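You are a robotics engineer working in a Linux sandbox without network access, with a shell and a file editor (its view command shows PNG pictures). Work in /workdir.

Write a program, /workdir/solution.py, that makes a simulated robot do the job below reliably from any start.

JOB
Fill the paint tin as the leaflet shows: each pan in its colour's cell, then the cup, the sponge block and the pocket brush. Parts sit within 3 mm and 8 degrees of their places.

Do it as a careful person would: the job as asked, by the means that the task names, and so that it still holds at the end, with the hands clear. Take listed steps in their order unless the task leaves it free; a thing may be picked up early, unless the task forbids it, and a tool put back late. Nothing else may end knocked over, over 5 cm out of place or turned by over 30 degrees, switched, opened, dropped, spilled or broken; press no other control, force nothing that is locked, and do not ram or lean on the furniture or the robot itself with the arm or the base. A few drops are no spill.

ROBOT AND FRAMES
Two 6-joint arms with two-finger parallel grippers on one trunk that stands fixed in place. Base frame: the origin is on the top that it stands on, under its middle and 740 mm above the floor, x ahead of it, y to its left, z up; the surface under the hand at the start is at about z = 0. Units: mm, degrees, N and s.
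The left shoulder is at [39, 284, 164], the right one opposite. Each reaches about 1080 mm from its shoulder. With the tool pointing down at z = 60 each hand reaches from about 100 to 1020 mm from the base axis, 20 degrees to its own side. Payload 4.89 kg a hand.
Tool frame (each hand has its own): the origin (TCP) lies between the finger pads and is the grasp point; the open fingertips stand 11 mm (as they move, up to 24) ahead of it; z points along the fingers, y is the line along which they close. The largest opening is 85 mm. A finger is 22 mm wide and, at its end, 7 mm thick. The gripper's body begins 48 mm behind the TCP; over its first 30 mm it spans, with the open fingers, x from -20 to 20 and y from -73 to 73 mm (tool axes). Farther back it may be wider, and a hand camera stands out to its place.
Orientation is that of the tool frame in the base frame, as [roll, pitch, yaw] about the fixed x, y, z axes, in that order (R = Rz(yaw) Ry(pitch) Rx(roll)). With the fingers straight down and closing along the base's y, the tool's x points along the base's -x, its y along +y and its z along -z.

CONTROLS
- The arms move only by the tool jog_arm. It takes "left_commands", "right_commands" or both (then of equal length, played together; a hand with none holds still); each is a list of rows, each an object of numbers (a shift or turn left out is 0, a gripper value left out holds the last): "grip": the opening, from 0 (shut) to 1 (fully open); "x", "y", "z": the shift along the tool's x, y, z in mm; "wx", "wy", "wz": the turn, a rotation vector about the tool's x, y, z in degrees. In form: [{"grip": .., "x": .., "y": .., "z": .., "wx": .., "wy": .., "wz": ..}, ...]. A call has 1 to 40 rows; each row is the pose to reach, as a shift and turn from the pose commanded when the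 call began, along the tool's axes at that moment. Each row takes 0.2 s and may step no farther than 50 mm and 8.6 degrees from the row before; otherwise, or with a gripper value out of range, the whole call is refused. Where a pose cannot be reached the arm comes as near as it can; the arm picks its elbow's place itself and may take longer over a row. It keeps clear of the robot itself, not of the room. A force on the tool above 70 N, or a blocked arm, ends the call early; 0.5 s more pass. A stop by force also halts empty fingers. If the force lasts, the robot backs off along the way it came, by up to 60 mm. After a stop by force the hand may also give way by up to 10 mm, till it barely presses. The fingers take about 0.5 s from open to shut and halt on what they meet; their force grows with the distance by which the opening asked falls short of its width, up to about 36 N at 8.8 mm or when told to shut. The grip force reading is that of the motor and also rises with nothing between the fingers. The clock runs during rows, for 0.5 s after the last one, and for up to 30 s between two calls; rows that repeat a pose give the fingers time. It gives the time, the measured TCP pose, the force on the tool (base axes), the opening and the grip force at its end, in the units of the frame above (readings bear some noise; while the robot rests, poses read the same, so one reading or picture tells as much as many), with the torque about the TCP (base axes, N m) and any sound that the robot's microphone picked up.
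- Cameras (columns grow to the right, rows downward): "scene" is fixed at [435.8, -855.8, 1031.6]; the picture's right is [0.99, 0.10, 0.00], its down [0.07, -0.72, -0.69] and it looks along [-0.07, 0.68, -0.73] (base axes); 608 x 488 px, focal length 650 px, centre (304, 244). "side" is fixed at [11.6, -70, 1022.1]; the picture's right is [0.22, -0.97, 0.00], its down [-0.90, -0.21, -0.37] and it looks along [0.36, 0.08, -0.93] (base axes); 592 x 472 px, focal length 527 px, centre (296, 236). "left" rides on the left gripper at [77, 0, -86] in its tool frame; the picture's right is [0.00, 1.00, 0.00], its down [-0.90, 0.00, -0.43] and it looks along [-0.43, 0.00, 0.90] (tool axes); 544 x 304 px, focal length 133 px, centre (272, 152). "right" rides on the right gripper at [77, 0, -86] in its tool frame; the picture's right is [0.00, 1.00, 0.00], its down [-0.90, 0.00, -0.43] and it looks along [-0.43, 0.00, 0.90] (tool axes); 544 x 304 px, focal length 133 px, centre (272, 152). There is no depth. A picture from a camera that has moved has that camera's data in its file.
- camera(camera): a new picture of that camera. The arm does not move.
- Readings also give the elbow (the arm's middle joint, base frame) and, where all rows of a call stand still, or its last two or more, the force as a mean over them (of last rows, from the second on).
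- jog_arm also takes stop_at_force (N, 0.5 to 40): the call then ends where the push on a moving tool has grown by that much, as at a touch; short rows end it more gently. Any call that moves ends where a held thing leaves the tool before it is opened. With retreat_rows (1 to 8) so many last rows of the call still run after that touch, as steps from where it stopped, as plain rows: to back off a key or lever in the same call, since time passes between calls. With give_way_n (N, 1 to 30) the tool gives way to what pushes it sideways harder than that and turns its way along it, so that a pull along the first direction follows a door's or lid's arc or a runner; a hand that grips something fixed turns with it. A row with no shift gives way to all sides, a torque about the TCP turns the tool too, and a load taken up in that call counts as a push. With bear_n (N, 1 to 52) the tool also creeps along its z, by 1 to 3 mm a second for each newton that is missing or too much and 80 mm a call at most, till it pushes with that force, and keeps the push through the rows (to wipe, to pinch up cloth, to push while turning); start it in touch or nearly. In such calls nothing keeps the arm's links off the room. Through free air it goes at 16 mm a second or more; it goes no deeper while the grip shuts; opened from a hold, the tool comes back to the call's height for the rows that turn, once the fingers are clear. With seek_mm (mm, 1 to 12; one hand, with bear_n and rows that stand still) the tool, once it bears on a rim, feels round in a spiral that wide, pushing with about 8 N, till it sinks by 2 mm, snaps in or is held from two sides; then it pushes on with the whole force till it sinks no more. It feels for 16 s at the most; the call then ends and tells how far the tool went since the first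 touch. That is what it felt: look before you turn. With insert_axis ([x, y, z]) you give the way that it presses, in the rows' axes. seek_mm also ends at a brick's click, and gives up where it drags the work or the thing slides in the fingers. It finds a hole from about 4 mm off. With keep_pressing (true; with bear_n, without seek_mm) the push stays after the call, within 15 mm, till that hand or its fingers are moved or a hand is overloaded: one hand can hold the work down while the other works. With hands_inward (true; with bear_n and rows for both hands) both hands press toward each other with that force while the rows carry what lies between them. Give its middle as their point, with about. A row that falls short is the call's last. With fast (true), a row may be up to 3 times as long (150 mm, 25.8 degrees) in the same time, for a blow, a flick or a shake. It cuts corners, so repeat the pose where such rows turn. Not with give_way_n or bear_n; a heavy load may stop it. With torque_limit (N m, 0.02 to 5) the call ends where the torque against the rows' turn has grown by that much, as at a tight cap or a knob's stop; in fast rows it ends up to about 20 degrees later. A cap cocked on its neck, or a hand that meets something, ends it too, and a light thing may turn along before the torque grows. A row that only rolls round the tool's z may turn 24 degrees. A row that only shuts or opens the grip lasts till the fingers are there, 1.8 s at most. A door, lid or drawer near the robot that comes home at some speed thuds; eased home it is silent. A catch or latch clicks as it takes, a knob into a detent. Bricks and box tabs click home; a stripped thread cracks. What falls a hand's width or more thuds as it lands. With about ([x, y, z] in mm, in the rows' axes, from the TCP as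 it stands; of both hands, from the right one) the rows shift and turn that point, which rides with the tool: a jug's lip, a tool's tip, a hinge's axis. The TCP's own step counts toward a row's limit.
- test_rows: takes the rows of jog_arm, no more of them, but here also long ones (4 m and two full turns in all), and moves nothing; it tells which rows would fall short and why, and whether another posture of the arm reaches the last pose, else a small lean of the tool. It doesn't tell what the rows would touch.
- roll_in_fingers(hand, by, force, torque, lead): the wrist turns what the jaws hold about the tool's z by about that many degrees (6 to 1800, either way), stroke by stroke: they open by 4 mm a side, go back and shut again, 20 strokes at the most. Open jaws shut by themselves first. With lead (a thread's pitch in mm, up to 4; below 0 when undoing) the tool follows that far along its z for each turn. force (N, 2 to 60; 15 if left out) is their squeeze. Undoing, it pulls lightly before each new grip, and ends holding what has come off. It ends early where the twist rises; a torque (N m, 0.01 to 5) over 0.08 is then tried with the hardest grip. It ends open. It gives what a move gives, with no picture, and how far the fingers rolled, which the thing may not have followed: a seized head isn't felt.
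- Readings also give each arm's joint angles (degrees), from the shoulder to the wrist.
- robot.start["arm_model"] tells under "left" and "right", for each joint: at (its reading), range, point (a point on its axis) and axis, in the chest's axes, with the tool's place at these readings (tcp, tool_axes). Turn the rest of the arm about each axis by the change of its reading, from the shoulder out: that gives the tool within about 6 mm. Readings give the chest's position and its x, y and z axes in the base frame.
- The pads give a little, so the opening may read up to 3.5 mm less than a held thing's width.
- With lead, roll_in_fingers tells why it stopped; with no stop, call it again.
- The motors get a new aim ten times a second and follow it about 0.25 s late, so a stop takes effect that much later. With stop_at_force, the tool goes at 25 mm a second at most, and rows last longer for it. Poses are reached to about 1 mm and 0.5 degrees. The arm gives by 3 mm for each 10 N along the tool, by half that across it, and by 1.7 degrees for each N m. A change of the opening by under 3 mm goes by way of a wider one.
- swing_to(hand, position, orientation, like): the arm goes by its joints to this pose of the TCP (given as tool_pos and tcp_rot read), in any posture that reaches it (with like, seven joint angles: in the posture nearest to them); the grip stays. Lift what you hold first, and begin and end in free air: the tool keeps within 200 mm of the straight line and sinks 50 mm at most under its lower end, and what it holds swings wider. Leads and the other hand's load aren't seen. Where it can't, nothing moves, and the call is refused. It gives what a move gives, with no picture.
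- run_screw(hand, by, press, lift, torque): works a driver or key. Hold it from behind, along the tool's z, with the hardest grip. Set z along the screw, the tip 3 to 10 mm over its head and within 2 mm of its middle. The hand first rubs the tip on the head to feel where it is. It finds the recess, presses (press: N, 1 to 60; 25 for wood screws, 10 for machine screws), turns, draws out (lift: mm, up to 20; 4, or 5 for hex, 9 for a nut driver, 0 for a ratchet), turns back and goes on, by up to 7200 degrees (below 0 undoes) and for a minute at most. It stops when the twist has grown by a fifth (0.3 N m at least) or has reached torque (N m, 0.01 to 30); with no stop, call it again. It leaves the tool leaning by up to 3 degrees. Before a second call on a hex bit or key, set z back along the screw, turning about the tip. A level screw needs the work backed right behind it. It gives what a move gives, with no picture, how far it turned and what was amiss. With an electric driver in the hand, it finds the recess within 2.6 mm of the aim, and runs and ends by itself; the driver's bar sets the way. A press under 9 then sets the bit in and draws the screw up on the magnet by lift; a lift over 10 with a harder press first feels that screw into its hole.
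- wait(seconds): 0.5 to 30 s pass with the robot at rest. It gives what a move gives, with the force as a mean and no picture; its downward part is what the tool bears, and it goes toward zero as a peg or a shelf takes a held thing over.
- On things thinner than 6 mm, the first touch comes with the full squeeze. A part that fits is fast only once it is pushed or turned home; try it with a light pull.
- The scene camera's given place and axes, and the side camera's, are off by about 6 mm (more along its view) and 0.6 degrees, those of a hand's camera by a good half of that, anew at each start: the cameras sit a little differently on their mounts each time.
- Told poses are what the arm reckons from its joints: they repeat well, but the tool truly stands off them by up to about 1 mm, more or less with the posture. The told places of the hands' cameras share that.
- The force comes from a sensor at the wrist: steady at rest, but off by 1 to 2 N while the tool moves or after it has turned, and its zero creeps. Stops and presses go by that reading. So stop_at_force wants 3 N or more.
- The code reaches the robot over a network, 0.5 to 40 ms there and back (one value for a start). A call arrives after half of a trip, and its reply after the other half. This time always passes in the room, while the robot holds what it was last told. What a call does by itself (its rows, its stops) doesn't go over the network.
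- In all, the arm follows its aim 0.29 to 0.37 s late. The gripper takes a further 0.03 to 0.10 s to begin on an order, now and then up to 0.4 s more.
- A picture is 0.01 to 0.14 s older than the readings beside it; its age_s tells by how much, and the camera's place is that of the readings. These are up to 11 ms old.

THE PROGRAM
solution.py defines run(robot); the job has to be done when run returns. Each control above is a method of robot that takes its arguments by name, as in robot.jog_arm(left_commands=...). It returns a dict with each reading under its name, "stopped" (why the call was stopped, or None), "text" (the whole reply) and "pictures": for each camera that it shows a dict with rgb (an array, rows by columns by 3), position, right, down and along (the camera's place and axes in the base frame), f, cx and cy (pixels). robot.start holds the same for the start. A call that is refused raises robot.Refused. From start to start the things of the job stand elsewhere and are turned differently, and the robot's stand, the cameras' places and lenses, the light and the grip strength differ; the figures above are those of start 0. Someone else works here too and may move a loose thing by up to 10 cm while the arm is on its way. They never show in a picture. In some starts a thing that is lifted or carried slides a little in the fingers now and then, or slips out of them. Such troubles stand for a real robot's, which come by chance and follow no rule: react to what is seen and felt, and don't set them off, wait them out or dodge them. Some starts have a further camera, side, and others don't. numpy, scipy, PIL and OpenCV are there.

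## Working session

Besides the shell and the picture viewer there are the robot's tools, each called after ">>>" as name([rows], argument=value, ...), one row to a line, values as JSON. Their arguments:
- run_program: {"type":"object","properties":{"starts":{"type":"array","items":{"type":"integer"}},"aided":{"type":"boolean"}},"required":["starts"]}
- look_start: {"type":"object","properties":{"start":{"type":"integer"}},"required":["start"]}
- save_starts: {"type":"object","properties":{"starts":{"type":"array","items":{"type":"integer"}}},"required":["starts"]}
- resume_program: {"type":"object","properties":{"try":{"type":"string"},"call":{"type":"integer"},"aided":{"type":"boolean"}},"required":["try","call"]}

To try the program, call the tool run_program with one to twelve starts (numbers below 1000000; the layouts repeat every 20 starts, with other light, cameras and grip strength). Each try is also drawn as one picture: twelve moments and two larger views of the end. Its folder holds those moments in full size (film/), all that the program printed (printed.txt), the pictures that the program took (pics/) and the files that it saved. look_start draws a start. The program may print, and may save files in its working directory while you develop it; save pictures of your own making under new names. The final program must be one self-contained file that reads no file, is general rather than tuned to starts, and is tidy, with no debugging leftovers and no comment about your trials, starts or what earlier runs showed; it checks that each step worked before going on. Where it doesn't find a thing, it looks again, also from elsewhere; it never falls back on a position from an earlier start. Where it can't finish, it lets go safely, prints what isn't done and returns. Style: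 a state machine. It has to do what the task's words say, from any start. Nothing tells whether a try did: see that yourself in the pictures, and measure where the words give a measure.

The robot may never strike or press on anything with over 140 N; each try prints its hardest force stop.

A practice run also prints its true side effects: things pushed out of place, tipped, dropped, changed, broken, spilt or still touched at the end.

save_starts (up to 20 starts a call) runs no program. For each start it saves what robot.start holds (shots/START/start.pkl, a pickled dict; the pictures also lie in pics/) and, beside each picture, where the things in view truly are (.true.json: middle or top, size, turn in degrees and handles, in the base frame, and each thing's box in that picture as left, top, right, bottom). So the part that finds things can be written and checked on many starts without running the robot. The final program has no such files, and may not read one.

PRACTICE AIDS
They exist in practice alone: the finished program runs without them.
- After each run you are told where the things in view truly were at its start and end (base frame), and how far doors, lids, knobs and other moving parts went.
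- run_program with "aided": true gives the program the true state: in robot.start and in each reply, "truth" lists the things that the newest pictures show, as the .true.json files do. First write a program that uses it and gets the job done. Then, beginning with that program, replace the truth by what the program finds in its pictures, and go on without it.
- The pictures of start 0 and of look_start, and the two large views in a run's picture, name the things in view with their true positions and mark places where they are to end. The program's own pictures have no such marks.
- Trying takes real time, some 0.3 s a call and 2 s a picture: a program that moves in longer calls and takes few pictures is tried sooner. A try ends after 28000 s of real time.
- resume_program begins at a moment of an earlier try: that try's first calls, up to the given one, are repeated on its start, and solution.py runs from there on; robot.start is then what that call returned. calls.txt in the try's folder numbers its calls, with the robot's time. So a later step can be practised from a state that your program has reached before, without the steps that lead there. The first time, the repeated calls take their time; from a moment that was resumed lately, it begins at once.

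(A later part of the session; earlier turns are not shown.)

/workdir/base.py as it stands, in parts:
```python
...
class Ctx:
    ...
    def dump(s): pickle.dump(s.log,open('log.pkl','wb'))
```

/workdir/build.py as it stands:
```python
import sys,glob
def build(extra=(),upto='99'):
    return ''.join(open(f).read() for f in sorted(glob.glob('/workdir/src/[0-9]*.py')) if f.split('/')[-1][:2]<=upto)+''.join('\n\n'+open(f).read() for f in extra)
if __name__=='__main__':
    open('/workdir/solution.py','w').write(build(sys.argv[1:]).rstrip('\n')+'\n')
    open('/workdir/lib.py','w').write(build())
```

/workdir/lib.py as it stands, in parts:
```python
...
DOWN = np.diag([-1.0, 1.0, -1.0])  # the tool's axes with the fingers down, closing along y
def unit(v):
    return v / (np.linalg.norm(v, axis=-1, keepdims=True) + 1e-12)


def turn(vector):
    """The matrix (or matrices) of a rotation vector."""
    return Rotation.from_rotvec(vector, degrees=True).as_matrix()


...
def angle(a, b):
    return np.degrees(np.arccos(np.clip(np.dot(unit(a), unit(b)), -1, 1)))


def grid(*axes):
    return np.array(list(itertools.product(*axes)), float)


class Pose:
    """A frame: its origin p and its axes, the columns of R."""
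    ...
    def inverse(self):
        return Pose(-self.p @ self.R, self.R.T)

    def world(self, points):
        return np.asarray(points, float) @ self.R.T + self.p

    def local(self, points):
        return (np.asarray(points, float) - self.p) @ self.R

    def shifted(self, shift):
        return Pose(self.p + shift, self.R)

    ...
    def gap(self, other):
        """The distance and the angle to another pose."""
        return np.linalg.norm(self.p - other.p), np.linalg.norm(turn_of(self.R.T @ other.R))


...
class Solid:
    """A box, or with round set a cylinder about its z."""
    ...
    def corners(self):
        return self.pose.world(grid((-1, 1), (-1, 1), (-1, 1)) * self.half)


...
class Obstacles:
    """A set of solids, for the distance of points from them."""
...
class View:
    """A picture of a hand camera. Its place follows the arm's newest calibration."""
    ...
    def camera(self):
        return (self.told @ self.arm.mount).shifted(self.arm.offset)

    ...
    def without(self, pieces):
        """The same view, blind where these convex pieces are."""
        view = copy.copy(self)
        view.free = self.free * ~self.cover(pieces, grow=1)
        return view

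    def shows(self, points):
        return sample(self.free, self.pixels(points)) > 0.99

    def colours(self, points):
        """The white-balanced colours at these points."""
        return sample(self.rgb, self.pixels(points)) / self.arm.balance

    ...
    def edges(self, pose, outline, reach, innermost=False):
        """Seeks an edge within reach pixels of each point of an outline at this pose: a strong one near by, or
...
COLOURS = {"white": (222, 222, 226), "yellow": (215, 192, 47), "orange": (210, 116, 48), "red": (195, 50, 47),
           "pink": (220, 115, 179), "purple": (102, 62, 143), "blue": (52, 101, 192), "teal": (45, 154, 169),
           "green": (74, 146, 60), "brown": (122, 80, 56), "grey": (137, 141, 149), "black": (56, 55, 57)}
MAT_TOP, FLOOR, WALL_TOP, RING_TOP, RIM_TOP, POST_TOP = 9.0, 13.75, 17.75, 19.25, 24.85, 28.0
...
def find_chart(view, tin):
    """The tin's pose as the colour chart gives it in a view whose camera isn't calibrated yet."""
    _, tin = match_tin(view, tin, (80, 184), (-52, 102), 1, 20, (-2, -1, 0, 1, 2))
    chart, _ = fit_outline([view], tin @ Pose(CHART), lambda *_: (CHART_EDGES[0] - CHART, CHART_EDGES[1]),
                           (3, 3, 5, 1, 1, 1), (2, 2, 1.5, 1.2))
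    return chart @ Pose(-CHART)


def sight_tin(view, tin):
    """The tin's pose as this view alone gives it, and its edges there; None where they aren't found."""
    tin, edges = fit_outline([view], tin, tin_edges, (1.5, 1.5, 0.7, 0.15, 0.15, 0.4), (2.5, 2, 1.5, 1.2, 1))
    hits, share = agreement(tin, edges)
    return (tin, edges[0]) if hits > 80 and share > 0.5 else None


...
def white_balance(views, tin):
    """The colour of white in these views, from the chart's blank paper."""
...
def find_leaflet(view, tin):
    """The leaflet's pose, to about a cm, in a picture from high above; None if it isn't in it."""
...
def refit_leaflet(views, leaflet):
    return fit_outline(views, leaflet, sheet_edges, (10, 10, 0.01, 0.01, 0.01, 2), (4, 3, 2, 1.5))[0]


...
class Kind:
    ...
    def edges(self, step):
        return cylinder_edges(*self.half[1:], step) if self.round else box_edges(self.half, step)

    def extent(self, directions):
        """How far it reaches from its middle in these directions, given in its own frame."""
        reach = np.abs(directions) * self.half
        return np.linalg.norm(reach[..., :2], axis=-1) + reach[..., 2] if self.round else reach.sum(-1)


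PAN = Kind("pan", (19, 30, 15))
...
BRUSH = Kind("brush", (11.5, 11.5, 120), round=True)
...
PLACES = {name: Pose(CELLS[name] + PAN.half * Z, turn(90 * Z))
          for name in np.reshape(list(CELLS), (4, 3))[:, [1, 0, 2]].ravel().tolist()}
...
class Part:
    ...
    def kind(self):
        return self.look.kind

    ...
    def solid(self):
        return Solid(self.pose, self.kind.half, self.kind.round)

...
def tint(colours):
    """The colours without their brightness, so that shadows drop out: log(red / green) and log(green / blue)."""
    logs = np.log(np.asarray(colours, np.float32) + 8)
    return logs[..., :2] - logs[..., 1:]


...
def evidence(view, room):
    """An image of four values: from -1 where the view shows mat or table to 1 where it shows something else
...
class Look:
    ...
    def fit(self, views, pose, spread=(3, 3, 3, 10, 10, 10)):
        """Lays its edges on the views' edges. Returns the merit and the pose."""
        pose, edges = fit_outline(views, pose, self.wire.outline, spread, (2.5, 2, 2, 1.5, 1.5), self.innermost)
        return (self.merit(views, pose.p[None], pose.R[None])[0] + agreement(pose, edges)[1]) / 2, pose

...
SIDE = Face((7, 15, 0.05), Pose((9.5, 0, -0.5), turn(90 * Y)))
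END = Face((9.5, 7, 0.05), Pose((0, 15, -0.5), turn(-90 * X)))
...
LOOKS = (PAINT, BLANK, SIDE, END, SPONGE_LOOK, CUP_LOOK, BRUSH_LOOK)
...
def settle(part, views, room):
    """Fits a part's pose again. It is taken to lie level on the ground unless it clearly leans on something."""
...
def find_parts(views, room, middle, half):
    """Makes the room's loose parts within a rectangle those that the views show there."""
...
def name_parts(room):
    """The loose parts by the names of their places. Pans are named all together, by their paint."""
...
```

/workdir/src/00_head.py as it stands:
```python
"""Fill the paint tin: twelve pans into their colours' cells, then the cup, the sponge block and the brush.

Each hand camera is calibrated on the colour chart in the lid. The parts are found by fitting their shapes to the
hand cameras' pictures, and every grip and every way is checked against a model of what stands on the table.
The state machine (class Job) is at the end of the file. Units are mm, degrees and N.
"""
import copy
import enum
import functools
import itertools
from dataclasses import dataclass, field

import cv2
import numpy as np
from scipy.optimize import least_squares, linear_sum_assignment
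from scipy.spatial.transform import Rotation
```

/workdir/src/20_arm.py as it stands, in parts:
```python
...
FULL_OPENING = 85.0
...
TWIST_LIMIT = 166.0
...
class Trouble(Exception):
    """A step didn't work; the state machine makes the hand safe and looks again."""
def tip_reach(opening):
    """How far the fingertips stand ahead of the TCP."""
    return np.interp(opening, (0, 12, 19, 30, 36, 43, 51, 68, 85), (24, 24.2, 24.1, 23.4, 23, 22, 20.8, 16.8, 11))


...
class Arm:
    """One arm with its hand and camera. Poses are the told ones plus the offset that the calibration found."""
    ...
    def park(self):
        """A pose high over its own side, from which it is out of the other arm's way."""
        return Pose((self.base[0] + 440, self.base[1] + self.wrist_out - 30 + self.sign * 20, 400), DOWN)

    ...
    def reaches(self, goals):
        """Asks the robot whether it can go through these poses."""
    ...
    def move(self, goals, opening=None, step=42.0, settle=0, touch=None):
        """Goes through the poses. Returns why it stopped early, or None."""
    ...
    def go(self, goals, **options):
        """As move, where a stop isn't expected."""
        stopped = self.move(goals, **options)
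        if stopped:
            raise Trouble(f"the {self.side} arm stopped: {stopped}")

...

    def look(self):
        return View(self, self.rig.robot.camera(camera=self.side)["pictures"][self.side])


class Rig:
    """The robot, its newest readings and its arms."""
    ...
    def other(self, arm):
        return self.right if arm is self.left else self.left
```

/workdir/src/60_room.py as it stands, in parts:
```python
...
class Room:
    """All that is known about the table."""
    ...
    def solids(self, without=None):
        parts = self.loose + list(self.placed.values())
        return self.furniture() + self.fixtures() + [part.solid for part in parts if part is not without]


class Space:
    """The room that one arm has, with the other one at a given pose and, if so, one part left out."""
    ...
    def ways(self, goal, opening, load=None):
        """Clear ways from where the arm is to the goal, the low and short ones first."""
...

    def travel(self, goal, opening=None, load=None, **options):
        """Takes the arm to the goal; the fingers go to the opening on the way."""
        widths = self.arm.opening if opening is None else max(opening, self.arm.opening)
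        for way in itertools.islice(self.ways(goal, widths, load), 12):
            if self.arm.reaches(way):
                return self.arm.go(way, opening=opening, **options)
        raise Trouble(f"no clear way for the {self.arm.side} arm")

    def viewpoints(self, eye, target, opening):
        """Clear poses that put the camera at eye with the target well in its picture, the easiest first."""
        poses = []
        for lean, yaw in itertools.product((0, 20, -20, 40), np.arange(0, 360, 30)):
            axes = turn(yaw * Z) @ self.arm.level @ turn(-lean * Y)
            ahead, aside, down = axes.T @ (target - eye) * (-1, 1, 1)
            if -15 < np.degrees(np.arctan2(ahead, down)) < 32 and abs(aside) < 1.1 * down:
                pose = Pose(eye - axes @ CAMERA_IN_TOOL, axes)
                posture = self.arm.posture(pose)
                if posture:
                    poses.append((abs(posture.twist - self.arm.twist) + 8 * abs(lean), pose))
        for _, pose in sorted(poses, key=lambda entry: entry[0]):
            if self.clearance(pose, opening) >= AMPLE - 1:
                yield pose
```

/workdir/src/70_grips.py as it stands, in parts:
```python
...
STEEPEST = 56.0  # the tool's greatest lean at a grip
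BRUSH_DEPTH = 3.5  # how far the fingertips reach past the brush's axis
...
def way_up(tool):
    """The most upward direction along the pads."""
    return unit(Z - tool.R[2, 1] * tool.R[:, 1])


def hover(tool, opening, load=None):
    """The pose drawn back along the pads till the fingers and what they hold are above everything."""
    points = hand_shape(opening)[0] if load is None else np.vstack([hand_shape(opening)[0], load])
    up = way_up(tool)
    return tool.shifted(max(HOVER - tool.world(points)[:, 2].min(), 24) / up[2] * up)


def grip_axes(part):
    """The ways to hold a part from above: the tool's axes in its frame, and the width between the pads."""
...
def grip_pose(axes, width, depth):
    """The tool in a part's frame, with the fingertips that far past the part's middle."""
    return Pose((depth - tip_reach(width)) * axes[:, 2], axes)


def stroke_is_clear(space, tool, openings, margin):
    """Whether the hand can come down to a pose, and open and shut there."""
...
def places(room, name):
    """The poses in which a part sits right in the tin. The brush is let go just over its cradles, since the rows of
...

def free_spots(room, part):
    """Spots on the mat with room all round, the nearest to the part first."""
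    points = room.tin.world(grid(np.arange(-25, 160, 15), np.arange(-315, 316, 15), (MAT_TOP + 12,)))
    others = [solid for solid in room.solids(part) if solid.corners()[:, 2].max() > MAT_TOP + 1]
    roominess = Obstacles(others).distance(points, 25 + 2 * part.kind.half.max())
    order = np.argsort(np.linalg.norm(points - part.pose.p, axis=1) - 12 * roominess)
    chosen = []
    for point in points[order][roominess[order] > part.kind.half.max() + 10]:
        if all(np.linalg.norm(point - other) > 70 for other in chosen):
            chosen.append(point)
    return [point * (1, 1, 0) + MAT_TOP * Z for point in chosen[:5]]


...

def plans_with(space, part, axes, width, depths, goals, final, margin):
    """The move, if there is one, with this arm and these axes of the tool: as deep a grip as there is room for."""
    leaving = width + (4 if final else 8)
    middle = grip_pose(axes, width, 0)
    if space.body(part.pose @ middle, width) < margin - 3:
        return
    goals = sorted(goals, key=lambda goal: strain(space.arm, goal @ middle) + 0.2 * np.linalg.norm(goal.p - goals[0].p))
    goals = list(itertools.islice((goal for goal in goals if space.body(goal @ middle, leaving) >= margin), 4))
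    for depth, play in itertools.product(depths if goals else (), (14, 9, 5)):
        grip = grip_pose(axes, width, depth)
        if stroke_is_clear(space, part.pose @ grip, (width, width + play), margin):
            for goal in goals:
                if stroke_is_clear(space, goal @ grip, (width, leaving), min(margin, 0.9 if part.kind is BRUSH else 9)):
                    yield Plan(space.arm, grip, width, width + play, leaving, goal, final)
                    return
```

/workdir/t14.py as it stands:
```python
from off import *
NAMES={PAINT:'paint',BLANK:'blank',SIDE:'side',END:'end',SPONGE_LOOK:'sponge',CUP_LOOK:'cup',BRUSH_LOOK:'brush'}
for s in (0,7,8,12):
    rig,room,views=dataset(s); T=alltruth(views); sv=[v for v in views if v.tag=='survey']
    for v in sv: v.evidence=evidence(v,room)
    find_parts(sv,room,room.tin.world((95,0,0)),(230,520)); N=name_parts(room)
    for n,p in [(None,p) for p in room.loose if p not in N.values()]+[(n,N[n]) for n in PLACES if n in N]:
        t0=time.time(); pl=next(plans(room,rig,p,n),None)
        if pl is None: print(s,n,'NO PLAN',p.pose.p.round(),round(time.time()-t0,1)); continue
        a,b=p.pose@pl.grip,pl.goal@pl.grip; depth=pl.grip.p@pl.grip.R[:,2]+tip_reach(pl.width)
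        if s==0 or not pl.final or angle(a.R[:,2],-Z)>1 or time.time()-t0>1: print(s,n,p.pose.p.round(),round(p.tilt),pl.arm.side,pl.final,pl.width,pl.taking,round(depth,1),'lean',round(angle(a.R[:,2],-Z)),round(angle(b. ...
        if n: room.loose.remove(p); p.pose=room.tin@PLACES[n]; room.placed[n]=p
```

```bash
cd /workdir && python3 - <<'E'
p='src/70_grips.py'; s=open(p).read()
a=s.index('def free_spots'); b=s.index('def plans_with')
s=s[:a]+'''def free_spots(room, rig, part):
    """Spots on the mat with room all round and in easy reach, the nearest to the part first."""
    points = room.tin.world(grid(np.arange(-25, 160, 15), np.arange(-315, 316, 15), (MAT_TOP + 12,)))
    others = [solid for solid in room.solids(part) if solid.corners()[:, 2].max() > MAT_TOP + 1]
    roominess = Obstacles(others).distance(points, 25 + 2 * part.kind.half.max())
    cramped = sum(np.maximum(340 - np.linalg.norm((points - arm.base)[:, :2], axis=1), 0) for arm in rig.arms)
    order = np.argsort(np.linalg.norm(points - part.pose.p, axis=1) - 12 * roominess + 4 * cramped)
    chosen = []
    for point in points[order][roominess[order] > part.kind.half.max() + 10]:
        if all(np.linalg.norm(point - other) > 70 for other in chosen):
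            chosen.append(point)
    return [point * (1, 1, 0) + MAT_TOP * Z for point in chosen[:5]]


def stances(part):
    """The axes, but for a turn about the vertical, in which to put a part down: upright, or half way there, or else
    on the face on which it lies."""
    up = np.eye(3)[np.abs(part.pose.R[2]).argmax()] * np.sign(part.pose.R[2])
    same = turn(angle(up, Z) * (unit(np.cross(up, Z)) if up[2] == 0 else Y))
    if part.kind is BRUSH or up[2] > 0:
        return [same]
    return [np.eye(3), same] if up[2] == 0 else [turn(90 * Y), turn(-90 * Y), same]


def on_spots(spots, kind, stance):
    return [Pose(spot + kind.extent(stance[2]) * Z, turn(yaw * Z) @ stance)
            for spot in spots for yaw in np.arange(0, 360, 30)]


def strain(arm, tool):
    """How awkward a pose is for an arm."""
    posture = arm.posture(tool)
    if posture is None or abs(posture.twist) > TWIST_LIMIT:
        return np.inf
    lean = angle(tool.R[:, 2], -Z)
    return (lean + lean ** 2 / 50 + 15 * abs(tool.R[2, 1]) + 0.04 * abs(posture.twist)
            + 0.02 * abs(tool.p[1] - arm.base[1]))


def plans(room, rig, part, name):
    """The moves that bring a part nearer to its place, the best first."""
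    spaces = {arm: Space(room, arm, part, rig.other(arm).park) for arm in rig.arms}
    spots = free_spots(room, rig, part)
    rounds = [(False, on_spots(spots, part.kind, stance)) for stance in stances(part) if spots]
    if name and (part.kind is BRUSH or (part.flat and part.tilt < 5)):
        rounds.insert(0, (True, places(room, name)))
    for margin, (final, goals) in itertools.product((1.4, 0.3), rounds):
        options = []
        depths = (BRUSH_DEPTH,) if part.kind is BRUSH else (4, 3, 2, 1, 0) + (-1.5, -3) * (not final)
        for arm, (axes, width) in itertools.product(rig.arms, grip_axes(part)):
            lean = angle(goals[0].R @ axes[:, 2], -Z)
            if lean <= (8 if final else STEEPEST) and abs(goals[0].R[2] @ axes[:, 1]) < 0.1:
                cost = strain(arm, part.pose @ grip_pose(axes, width, 0)) + lean ** 2 / (6 if final else 40)
                options.append((cost + 4 * (part.kind is PAN and width < 25), arm, axes, width))
        for cost, arm, axes, width in sorted(options, key=lambda option: option[0]):
            if cost < np.inf:
                yield from plans_with(spaces[arm], part, axes, width, depths, goals, final, margin)


'''+s[b:]
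open(p,'w').write(s)
E
cat > src/80_job.py <<'E'
# ---------------------------------------------------------------------------------------------------------------------
# The job
# ---------------------------------------------------------------------------------------------------------------------

LOOKOUTS = ((450, -40, 330), (400, 60, 380), (420, -180, 380), (420, 180, 380))
CHART_POSES = (((118, 26, 62), (0, 20, -20)), ((85, -10, 62), (90, 70, 110)),
               ((70, 26, 62), (180, 160, -160)), ((85, 0, 62), (-90, -70, -110)))
SURVEY_EYES = ((70, 30), (200, 60), (220, 190), (90, 190), (-40, 190), (-40, 385), (90, 385), (220, 385))
TABLE = np.array([95.0, 0, 0]), np.array([250.0, 530])  # the middle and half the size of the area that is searched
TRIES = 10  # for each part
SEARCHES = 3


class State(enum.Enum):
    FIND_TIN = enum.auto()
    CALIBRATE = enum.auto()
    SURVEY = enum.auto()
    CHOOSE = enum.auto()
    INSPECT = enum.auto()
    PICK = enum.auto()
    CARRY = enum.auto()
    INSERT = enum.auto()
    PUT_DOWN = enum.auto()
    CHECK = enum.auto()
    SEARCH = enum.auto()
    RECOVER = enum.auto()
    FINISH = enum.auto()
    DONE = enum.auto()


class Job:
    """The state machine. Each state is a method that returns the next state; any Trouble leads to RECOVER."""

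    def __init__(self, robot):
        self.rig, self.room = Rig(robot), Room()
        self.arm = self.rig.right  # the one at work; the other one is parked
        self.sightings = {}  # of the tin, by arm
        self.tries = dict.fromkeys(PLACES, 0)
        self.searches = 0
        self.name = None  # of the place that is to be filled next
        self.part = self.plan = None
        self.views = []  # the close views of that part
        self.holding = False
        self.lost_at = None
        self.troubles = 0

    def run(self):
        state = State.FIND_TIN
        while state is not State.DONE:
            try:
                state = getattr(self, state.name.lower())()
            except (Trouble, self.rig.robot.Refused) as trouble:
                print(f"{state.name.lower()} ({self.name}): {trouble}")
                self.troubles += 1
                state = State.RECOVER if self.troubles < 60 else State.DONE
        missing = [name for name in PLACES if name not in self.room.placed]
        print("Not in place: " + ", ".join(missing) if missing else "The tin is filled.")

    # Moving and looking

    def space(self):
        return Space(self.room, self.arm, self.part if self.holding else None)

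    def use(self, arm):
        if arm is not self.arm:
            self.space().travel(self.arm.park, FULL_OPENING)
            self.arm = arm

    def look(self):
        view = self.arm.look()
        view.evidence = evidence(view, self.room)
        return view

    def look_from(self, eye, target):
        """A view of the target from about this place; None where the hand can't get there."""
        space = self.space()
        for pose in itertools.islice(space.viewpoints(eye, target, FULL_OPENING), 3):
            way = space.way_to(pose, FULL_OPENING)
            if way:
                self.arm.go(way, opening=FULL_OPENING, settle=1)
                return self.look()
        return None

    def look_round(self, target, toward, sights, count):
        """Views of a target, each from a bearing (counted from toward), distance and height."""
        views = []
        for arm in sorted(self.rig.arms, key=lambda arm: abs(target[1] - arm.base[1]) - 120 * (arm is self.arm)):
            for bearing, distance, height in sights:
                if len(views) < count:
                    self.use(arm)
                    eye = target * (1, 1, 0) + distance * turn(bearing * Z) @ toward + height * Z
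                    views += filter(None, [self.look_from(eye, target)])
        return views

    def survey_side(self, shift=(0, 0, 0)):
        eyes = [self.room.tin.world((x, self.arm.sign * y, 215)) + shift for x, y in SURVEY_EYES]
        return list(filter(None, (self.look_from(eye, eye * (1, 1, 0) + 25 * X) for eye in eyes)))

    def load(self):
        return self.plan.grip.local(self.part.kind.skin)

    def check_hold(self):
        if not -4 < self.arm.opening - self.plan.width < 2.5:
            self.holding, self.lost_at = False, self.arm.pose.p
            self.room.loose.remove(self.part)
            raise Trouble(f"the fingers are {self.arm.opening:.1f} mm apart and don't hold it")

    def let_go(self):
        self.part.pose = self.arm.pose @ self.plan.grip.inverse()
        self.arm.grip(self.plan.leaving)
        self.holding = False
        self.arm.go([hover(self.arm.aim, self.plan.leaving)], step=10, settle=1)

    def lower(self, tool, beyond, touch):
        """Goes down to a pose and on by a little, till a touch. Returns how far above the pose it ended."""
        up = way_up(tool)
        if not self.arm.move([tool.shifted(9 * up)], step=5, touch=touch + 2):
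            self.arm.move([tool.shifted(-beyond * up)], step=2, touch=touch, settle=1)
        return (self.arm.pose.p - tool.p) @ up

    # The states

    def find_tin(self):
        for arm in self.rig.arms:
            arm.go([arm.aim.shifted(max(arm.park.p[2] - arm.aim.p[2], 1) * Z), arm.park], opening=FULL_OPENING)
        self.arm = self.rig.right
        for place in LOOKOUTS:
            self.space().travel(Pose(place, DOWN), settle=1)
            view = self.arm.look()
            tin = find_tin(view)
            leaflet = tin and find_leaflet(view, tin)
            if leaflet:
                self.room.tin, self.room.leaflet = tin, leaflet
                return State.CALIBRATE
        print("The tin and its leaflet aren't to be seen.")
        return State.FINISH

    def calibrate(self):
        arm, room = self.arm, self.room
        poses = [min((room.tin @ Pose(place, turn(yaw * Z) @ DOWN) for yaw in yaws),
                     key=lambda pose: strain(arm, pose) == np.inf) for place, yaws in CHART_POSES]
        sightings = []
        for pose in sorted(poses, key=lambda pose: arm.posture(pose).twist):
            self.space().travel(pose, FULL_OPENING, settle=2)
            view = arm.look()
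            sightings += filter(None, [sight_tin(view, find_chart(view, room.tin))])
        if len(sightings) < 3:
            raise Trouble(f"the {arm.side} camera doesn't make out the chart")
        room.tin = calibrate(arm, [edges for _, edges in sightings], room.tin, bool(self.sightings))
        self.views += [edges.view for _, edges in sightings]
        arm.balance = white_balance([edges.view for _, edges in sightings], room.tin)
        return State.SURVEY

    def survey(self):
        arm, room = self.arm, self.room
        self.views += self.survey_side()
        sightings = filter(None, (sight_tin(view, room.tin) for view in self.views if view.arm is arm))
        room.tin = calibrate(arm, [edges for _, edges in sightings], room.tin, bool(self.sightings))
        self.sightings[arm] = True
        if len(self.sightings) < 2:
            self.use(self.rig.other(arm))
            return State.CALIBRATE
        room.leaflet = refit_leaflet(self.views, room.leaflet)
        for view in self.views:
            view.evidence = evidence(view, room)
        find_parts(self.views, room, room.tin.world(TABLE[0]), TABLE[1])
        return State.CHOOSE

    def choose(self):
        """Takes up the next place in the leaflet's order. Pans that hide their paint are turned up first."""
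        self.name = next((name for name in PLACES if name not in self.room.placed and self.tries[name] < TRIES), None)
        if not self.name:
            return State.FINISH
        self.tries[self.name] += 1
        named = name_parts(self.room)
        unnamed = [part for part in self.room.loose if part.kind is PAN and part not in named.values()]
        self.part = named.get(self.name)
        if not self.part and self.name in COLOURS and not self.lost_at is not None:
            self.part = max(unnamed, key=lambda part: part.merit, default=None)
        return State.INSPECT if self.part else State.SEARCH

    def inspect(self):
        """Looks at the part closely, from three sides."""
        part, room = self.part, self.room
        middle = (part.pose @ part.look.seat).p
        on_side = 50 < part.tilt < 130 and part.kind is not BRUSH
        toward = unit(part.pose.R[:, 2 if on_side or part.kind is BRUSH else 1] * (1, 1, 0))
        sights = [(bearing, 115 if on_side else 70, 160) for bearing in (0, 180)]
        sights += [(90, 70, 160), (270, 70, 160), (45, 90, 200), (225, 90, 200), (135, 90, 200), (315, 90, 200)]
        self.views = self.look_round(middle, toward, sights, 3)
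        find_parts(self.views, room, middle, np.array([25.0, 25.0]))
        self.part = min(room.loose, key=lambda other: np.linalg.norm(other.pose.p - part.pose.p), default=None)
        if not self.part or np.linalg.norm(self.part.pose.p - part.pose.p) > 25:
            self.lost_at = middle
            return State.SEARCH
        if self.part.look in (SIDE, END):
            face_paint(self.part, self.views, part.pose)
        return State.PICK

    def pick(self):
        part = self.part
        name = self.name if name_parts(self.room).get(self.name) is part else None
        if not name and part.flat and part.tilt < 5:
            return State.CHOOSE
        for plan in itertools.islice(plans(self.room, self.rig, part, name), 8):
            self.use(plan.arm)
            tool = part.pose @ plan.grip
            above = hover(tool, plan.taking)
            way = self.space().way_to(above, plan.taking)
            if way and self.arm.reaches(way + [tool, above, hover(plan.goal @ plan.grip, plan.width), plan.goal @ plan.grip]):
                break
        else:
            raise Trouble("no grip has room")
        self.plan = plan
        self.arm.go(way, opening=plan.taking, settle=1)
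        view = self.look()
        seen = part.pose @ part.look.seat
        merit, again = part.look.fit([view], seen, (1, 1, 0.3, 1, 1, 3))
        note("hover", merit=merit, gap=again.gap(seen))
        if view.shows(seen.world(part.look.patch)).all() and (merit < 0.35 or again.gap(seen)[0] > 2.5):
            print("it has moved")
            return State.CHOOSE
        settle(part, self.views + [view], self.room)
        tool = part.pose @ plan.grip
        self.arm.go([hover(tool, plan.taking)])
        if self.lower(tool, 0, 4) > 1.5:
            raise Trouble("the fingers met something on the way down")
        self.arm.grip(plan.width - 10)
        self.holding = True
        self.check_hold()
        slip = plan.grip.R @ tool.local(self.arm.pose.p) * np.abs(1 - np.abs(plan.grip.R[:, 1]))
        plan.grip = plan.grip.shifted(slip)
        note("gripped", slip=slip)
        return State.CARRY

    def carry(self):
        plan, load = self.plan, self.load()
        self.arm.move([hover(self.arm.aim, plan.width, load)], step=10)
        self.check_hold()
        note("lifted")
        way = self.space().way_to(hover(plan.goal @ plan.grip, plan.width, load), load=load)
        if not way:
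            raise Trouble("no clear way with it in the hand")
        stopped = self.arm.move(way, step=25, settle=2)
        self.check_hold()
        if stopped:
            raise Trouble(stopped)
        return State.INSERT if plan.final else State.PUT_DOWN

    def insert(self):
        plan, room = self.plan, self.room
        view = self.look()
        hidden = [Solid(self.arm.pose @ plan.grip.inverse(), self.part.kind.half + 3)]
        hidden += [part.solid for part in room.placed.values()]
        sighting = sight_tin(view.without([solid.corners() for solid in hidden]), room.tin)
        shift = np.zeros(3)
        if sighting:
            shift = (sighting[0] @ room.tin.inverse() @ plan.goal).p - plan.goal.p
        tool = (plan.goal @ plan.grip).shifted(shift * (1, 1, 0))
        self.arm.go([hover(tool, plan.width, self.load())])
        height = self.lower(tool, 0 if self.part.kind is BRUSH else 3, 3.5)
        note("insert", shift=shift, height=height, seen=bool(sighting))
        self.check_hold()
        if height > 2:
            self.arm.feel_in()
            height = self.arm.pose.p[2] - tool.p[2]
            note("seek", height=height, text=self.rig.readings["text"][:200])
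            self.check_hold()
        if height > 2:
            raise Trouble(f"it stays {height:.1f} mm above its seat")
        self.let_go()
        return State.CHECK

    def put_down(self):
        self.look()
        height = self.lower(self.plan.goal @ self.plan.grip, 4, 3.5)
        note("put down", height=height)
        self.check_hold()
        self.let_go()
        return State.CHOOSE

    def check(self):
        part = self.part
        view = self.look()
        place = self.room.tin @ PLACES[self.name]
        merit, seen = part.look.fit([view], place @ part.look.seat, (2, 2, 0.01, 0.01, 0.01, 5))
        note("check", merit=merit, gap=seen.gap(place @ part.look.seat))
        part.pose = place
        self.room.loose.remove(part)
        self.room.placed[self.name] = part
        self.searches = 0
        return State.CHOOSE

    def search(self):
        """Looks round the place where a part was lost, or else over the whole table."""
        room = self.room
        if self.lost_at is not None:
            middle, self.lost_at = self.lost_at * (1, 1, 0), None
            sights = [(bearing, 90, 215) for bearing in (0, 90, 180, 270, 45, 135, 225, 315)]
            find_parts(self.look_round(middle, X, sights, 4), room, middle, np.array([130.0, 130.0]))
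            return State.CHOOSE
        self.searches += 1
        views = []
        for arm in (self.arm, self.rig.other(self.arm)):
            self.use(arm)
            views += self.survey_side(turn(137 * self.searches * Z) @ (45 * X) + 15 * Z)
        find_parts(views, room, room.tin.world(TABLE[0]), TABLE[1] + 30)
        return State.CHOOSE

    def recover(self):
        """Puts down what the hand holds, and draws the hand up."""
        if self.holding:
            plan, load = self.plan, self.load()
            self.arm.move([hover(self.arm.aim, plan.width, load)], step=10)
            self.part.pose = self.arm.pose @ plan.grip.inverse()
            goals = on_spots(free_spots(self.room, self.rig, self.part), self.part.kind, plan.goal.R)
            for goal in sorted(goals, key=lambda goal: strain(self.arm, goal @ plan.grip) + 0.2 * goal.gap(self.part.pose)[0]):
                if stroke_is_clear(self.space(), goal @ plan.grip, (plan.width, plan.width + 8), 0.3):
                    self.plan = replace(plan, goal=goal, leaving=plan.width + 8, final=False)
                    return State.CARRY
        self.arm.move([hover(self.arm.aim, self.arm.opening)], step=10)
        return State.CHOOSE if len(self.sightings) == 2 else State.FIND_TIN

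    def finish(self):
        self.space().travel(self.arm.park, FULL_OPENING)
        return State.DONE


def face_paint(part, views, believed):
    """Of a pan that lies on a side: makes its z point to the paint, which is darker or more colourful than the
    bottom. Where the two faces look alike, the direction that was believed before stays."""
    paintedness = []
    for end in (1, -1):
        normal = end * part.pose.R[:, 2]
        points = part.pose.world(grid((-4, 0, 4), (-7, 0, 7), (7.3 * end,)))
        view = min(views, key=lambda view: angle(view.camera.p - part.pose.p, normal))
        colour = np.median(view.colours(points), 0)
        paintedness.append(np.linalg.norm(tint(colour)) - np.log(colour.max() + 20))
    lead = paintedness[0] - paintedness[1] + 0.15 * np.sign(part.pose.R[:, 2] @ believed.R[:, 2])
    note("paint side", p=np.array(paintedness))
    if lead < 0:
        part.pose = part.pose @ Pose(R=turn(180 * part.look.seat.R[:, 2]))


def run(robot):
    Job(robot).run()
E
python3 - <<'E'
p='/workdir/src/60_room.py'; s=open(p).read()
a=s.index('    def travel('); b=s.index('    def viewpoints')
s=s[:a]+'''    def way_to(self, goal, opening=None, load=None):
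        """A clear way that the robot can go while the fingers go to the opening; None if there is none."""
        widest = self.arm.opening if opening is None else max(opening, self.arm.opening)
        return next(filter(self.arm.reaches, itertools.islice(self.ways(goal, widest, load), 12)), None)

    def travel(self, goal, opening=None, settle=0):
        way = self.way_to(goal, opening)
        if not way:
            raise Trouble(f"no clear way for the {self.arm.side} arm")
        self.arm.go(way, opening=opening, settle=settle)

'''+s[b:]
open(p,'w').write(s)
p='/workdir/src/20_arm.py'; s=open(p).read()
s=s.replace('''    def look(self):''','''    def feel_in(self):
        """Feels round for the opening on whose rim the held thing stands, and presses it in."""
        self.rig.readings = self.rig.robot.jog_arm(**{f"{self.side}_commands": [{"z": 0.0}] * 2}, bear_n=8, seek_mm=4,
                                                   insert_axis=(-self.aim.R[2]).tolist())
        self.aim = self.pose

    def look(self):''')
open(p,'w').write(s)
p='/workdir/src/00_head.py'; s=open(p).read()
s=s.replace("dataclass, field","dataclass, replace").replace("least_squares, ","")
open(p,'w').write(s)
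E
cat > dev/log.py <<'E'
import pickle, time, traceback
LOG, NOTES, JOB, STATE = [], [], [None], [""]
def _truth(job):
    return {t["name"]: t for t in job.rig.readings.get("truth") or []}
def _snap(job):
    part = job.part
    return dict(state=STATE[0], name=job.name, holding=job.holding, tin=job.room.tin and (job.room.tin.p, job.room.tin.R),
                leaflet=job.room.leaflet and (job.room.leaflet.p, job.room.leaflet.R), placed=list(job.room.placed),
                part=part and (LOOKS.index(part.look), part.pose.p, part.pose.R),
                grip=job.plan and (job.plan.grip.p, job.plan.grip.R, job.plan.width))
def _look(self):
    reply = self.rig.robot.camera(camera=self.side)
    pic = dict(reply["pictures"][self.side])
    LOG.append(dict(tag=STATE[0], cam=self.side, pic=pic, read={k: v for k, v in self.rig.readings.items() if k not in ("pictures", "truth", "arm_model")},
                    truth=reply.get("truth"), mount=(self.mount.p, self.mount.R), offset=self.offset.copy(), balance=self.balance.copy(), snap=_snap(JOB[0])))
    view = View(self, pic)
    view.index = len(LOG) - 1
    return view
Arm.look = _look
def _fmt(v):
    if isinstance(v, (str, bool, type(None))): return str(v)
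    return np.array2string(np.round(np.array(v, float), 2), separator=",").replace(" ", "")
LINES = []
def note(what, **values):
    job = JOB[0]
    extra = ""
    T = _truth(job)
    if T and job.part is not None and job.plan is not None and what in ("gripped", "lifted", "insert", "seek", "put down", "check"):
        at = job.arm.pose @ job.plan.grip.inverse() if what != "check" else job.room.tin @ PLACES[job.name]
        t = min(T.values(), key=lambda t: np.linalg.norm(at.p - t["centre"]))
        d = np.array(t["centre"]) - at.p
        extra = f" true {t['name'][:6]} d={_fmt((d @ job.arm.pose.R if what != 'check' else d).round(1))} tilt={t['tilt']}/{angle(at.R[:, 2], Z):.0f} yaw={t['yaw']}"
    LINES.append(f"  [{len(LOG) - 1}] {what} " + " ".join(f"{k}={_fmt(v)}" for k, v in values.items()) + extra)
    NOTES.append((what, len(LOG) - 1, job.name, values, extra))
def _wrap(state):
    inner = getattr(Job, state.name.lower())
    def outer(self):
        STATE[0] = state.name.lower()
        if state in (State.INSPECT, State.SEARCH, State.RECOVER):
            p = self.part
            LINES.append(f"{self.rig.readings['time_s']:.0f}s {state.name} {self.name} " + (f"look{LOOKS.index(p.look)} {_fmt(p.pose.p.round())} tilt{p.tilt:.0f} m{p.merit:.2f}" if p else ""))
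        try:
            result = inner(self)
        except Exception as e:
            LINES.append(f"  !! {state.name}: {e}")
            raise
        if state is State.PICK and result is State.CARRY:
            pl, p = self.plan, self.part
            LINES.append(f"  plan {pl.arm.side} final={pl.final} w={pl.width} depth={pl.grip.p @ pl.grip.R[:, 2] + tip_reach(pl.width):.1f} lean={angle((p.pose @ pl.grip).R[:, 2], -Z):.0f} look{LOOKS.index(p.look)} flat={p.flat} tilt={p.tilt:.0f} m={p.merit:.2f}")
        return result
    setattr(Job, state.name.lower(), outer)
for _s in State:
    if _s is not State.DONE: _wrap(_s)
def run(robot):
    t0 = time.process_time()
    JOB[0] = job = Job(robot)
    try:
        job.run()
    except Exception:
        print(traceback.format_exc()[-1500:])
    print(f"cpu {time.process_time() - t0:.0f} time {job.rig.readings['time_s']:.0f} pics {len(LOG)} tries {sum(job.tries.values())}")
    open("notes.txt", "w").write("\n".join(LINES) + "\n")
    pickle.dump(dict(log=LOG, notes=NOTES, tin=job.room.tin and (job.room.tin.p, job.room.tin.R), leaflet=job.room.leaflet and (job.room.leaflet.p, job.room.leaflet.R)), open("log.pkl", "wb"))
E
python3 build.py dev/log.py && python3 t14.py; df -h /workdir | tail -1
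```

```text
0 None [426. 432.   9.] 90 left False 30.0 44.0 -1.5 lean 0 0 [445. 261.  19.] 0.2
0 None [ 427. -331.    9.] 90 right False 30.0 44.0 -3.0 lean 45 45 [ 386. -264.   16.] 0.1
0 yellow [482. 401.  16.] 0 left True 19.0 33.0 2.0 lean 0 0 [320. 113.  21.] 0.2
0 white [ 509. -285.   13.] 22 right False 19.0 33.0 3.0 lean 13 15 [ 386. -264.   17.] 0.1
0 pink [ 412. -167.   17.] 0 right True 19.0 33.0 2.0 lean 0 0 [320.  41.  21.] 0.2
0 red [528. 324.   7.] 0 left True 30.0 44.0 2.0 lean 0 0 [320.  65.  21.] 0.0
0 purple [392. 309.  16.] 0 left True 30.0 44.0 2.0 lean 0 0 [320.  17.  21.] 0.1
0 teal [246. 287.  16.] 0 left True 19.0 33.0 0.0 lean 7 8 [262. 113.  21.] 0.1
0 blue [ 481. -176.   17.] 0 right True 30.0 44.0 2.0 lean 0 0 [262. 137.  21.] 0.1
0 green [ 350. -126.   16.] 0 right True 30.0 44.0 2.0 lean 0 0 [262.  89.  21.] 0.1
0 grey [ 208. -203.   14.] 31 right False 19.0 33.0 -0.0 lean 2 30 [ 266. -144.   17.] 0.1
0 black [209. 187.  14.] 28 left False 30.0 39.0 3.0 lean 22 15 [340. 216.  17.] 0.1
0 cup [ 307. -301.   20.] 0 right True 34.0 48.0 4.0 lean 0 0 [322. -27.  25.] 0.1
0 sponge block [ 455. -234.   18.] 0 right True 26.0 40.0 3.0 lean 0 0 [260. -27.  23.] 0.1
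0 brush [390. 360.  23.] 90 left True 11.5 25.5 3.5 lean 0 0 [291.  77.  33.] 0.0
7 None [ 461. -110.    9.] 90 right False 30.0 44.0 -3.0 lean 15 15 [ 366. -264.   19.] 0.3
7 white [ 194. -370.   17.] 0 right False 19.0 33.0 2.0 lean 22 23 [ 381. -309.   17.] 0.1
7 orange [ 192. -316.   16.] 0 right False 19.0 33.0 3.0 lean 15 15 [ 366. -264.   17.] 0.1
7 pink [ 244. -421.   17.] 0 right False 19.0 33.0 3.0 lean 15 15 [ 396. -369.   17.] 0.1
7 green [ 339. -471.   11.] 19 right False 30.0 44.0 4.0 lean 14 8 [ 396. -414.   17.] 0.0
7 brown [270. 297.   7.] 0 left True 30.0 44.0 0.0 lean 7 8 [212. -86.  21.] 0.1
7 black [181. 158.  16.] 9 left False 30.0 44.0 4.0 lean 2 7 [215. 110.  17.] 0.1
7 cup [ 200. -247.   20.] 0 right True 34.0 48.0 0.0 lean 7 8 [ 272. -178.   25.] 0.5
8 None [ 402. -329.    9.] 90 right False 30.0 44.0 -3.0 lean 45 45 [ 401. -264.   16.] 0.1
8 None [ 491. -296.   17.] 5 right False 30.0 44.0 4.0 lean 3 7 [ 401. -264.   17.] 0.1
8 white [ 292. -337.    8.] 0 right True 30.0 44.0 0.0 lean 8 8 [319. 136.  21.] 0.2
8 teal [426. 320.  16.] 0 left False 30.0 44.0 4.0 lean 0 0 [400. 291.  17.] 0.7
8 sponge block [ 506. -237.   14.] 25 right False 34.0 48.0 3.0 lean 5 23 [ 446. -234.   18.] 0.1
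12 yellow [515. 260.   8.] 0 left False 30.0 44.0 4.0 lean 0 0 [350. 241.  17.] 0.4
12 purple [199. 145.  16.] 0 left False 19.0 33.0 4.0 lean 0 0 [291. 166.  17.] 0.7
12 green [ 209. -334.   16.] 0 right False 30.0 44.0 -0.0 lean 30 30 [ 366. -269.   17.] 0.1
12 grey [ 156. -207.   13.] 28 right False 19.0 33.0 -0.0 lean 3 30 [ 291. -164.   17.] 0.1
12 cup [ 530. -247.   11.] 0 right True 34.0 48.0 2.0 lean 8 8 [273. -77.  25.] 0.2
12 sponge block [ 401. -372.   14.] 18 right False 34.0 48.0 4.0 lean 4 15 [ 396. -314.   18.] 0.1
/dev/vda        252G  2.0G   80G   3% /
```

>>> run_program(starts=[6], aided=true)

```text
start 6: the program ran to its end; ended at 624 s after 555 calls; force stops 0; side effects: none; picture: runs/011_start6/film.png
truly, at the start (base frame, mm): white paint pan middle [423.0, -168.0, 17.0], turned 153.0 degrees; yellow paint pan middle [222.0, 271.0, 17.0], turned 150.0 degrees; orange paint pan middle [242.0, -97.0, 17.0], turned -37.0 degrees; red paint pan middle [281.0, 396.0, 17.0], turned -79.0 degrees; pink paint pan middle [531.0, -201.0, 8.0], turned 21.0 degrees; purple paint pan middle [316.0, 485.0, 8.0], turned 107.0 degrees; blue paint pan middle [482.0, -258.0, 17.0], turned 66.0 degrees; teal paint pan middle [270.0, 282.0, 17.0], turned -118.0 degrees; green paint pan middle [263.0, -167.0, 17.0], turned 98.0 degrees; brown paint pan middle [344.0, 350.0, 17.0], turned 97.0 degrees; grey paint pan middle [371.0, -287.0, 8.0], turned -153.0 degrees; black paint pan middle [327.0, 248.0, 17.0], turned -8.0 degrees; small water cup middle [494.0, -72.0, 20.0], turned -91.0 degrees; sponge block middle [400.0, -79.0, 18.0], turned -81.0 degrees; pocket brush middle [390.0, 409.0, 23.0], turned 90.0 degrees; leaflet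 middle [624.0, 92.0, 133.0], turned -90.0 degrees
truly, at the end (base frame, mm): white paint pan middle [319.0, 185.0, 21.0], turned -90.0 degrees; yellow paint pan middle [319.0, 162.0, 21.0], turned 90.0 degrees; orange paint pan middle [319.0, 137.0, 21.0], turned 90.0 degrees; red paint pan middle [319.0, 113.0, 21.0], turned 90.0 degrees; pink paint pan middle [319.0, 89.0, 21.0], turned 90.0 degrees; purple paint pan middle [319.0, 66.0, 21.0], turned -90.0 degrees; blue paint pan middle [261.0, 186.0, 21.0], turned 90.0 degrees; teal paint pan middle [261.0, 162.0, 21.0], turned -90.0 degrees; green paint pan middle [262.0, 138.0, 21.0], turned 90.0 degrees; brown paint pan middle [261.0, 114.0, 21.0], turned -90.0 degrees; grey paint pan middle [262.0, 90.0, 21.0], turned -90.0 degrees; black paint pan middle [261.0, 66.0, 21.0], turned -90.0 degrees; small water cup middle [322.0, 22.0, 24.0], turned -22.0 degrees; sponge block middle [259.0, 23.0, 22.0], turned -90.0 degrees; pocket brush middle [290.0, 125.0, 27.0], turned 0.0 degrees; leaflet middle [624.0, 92.0, 133.0], turned -90.0 degrees
truly, parts that move: paint tin lid turns from 0 (shut) to 180 (open) degrees: 180 at the start, 180 to 180 on the way, 180 at the end
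The tin is filled.
cpu 31 time 624 pics 125 tries 17
```

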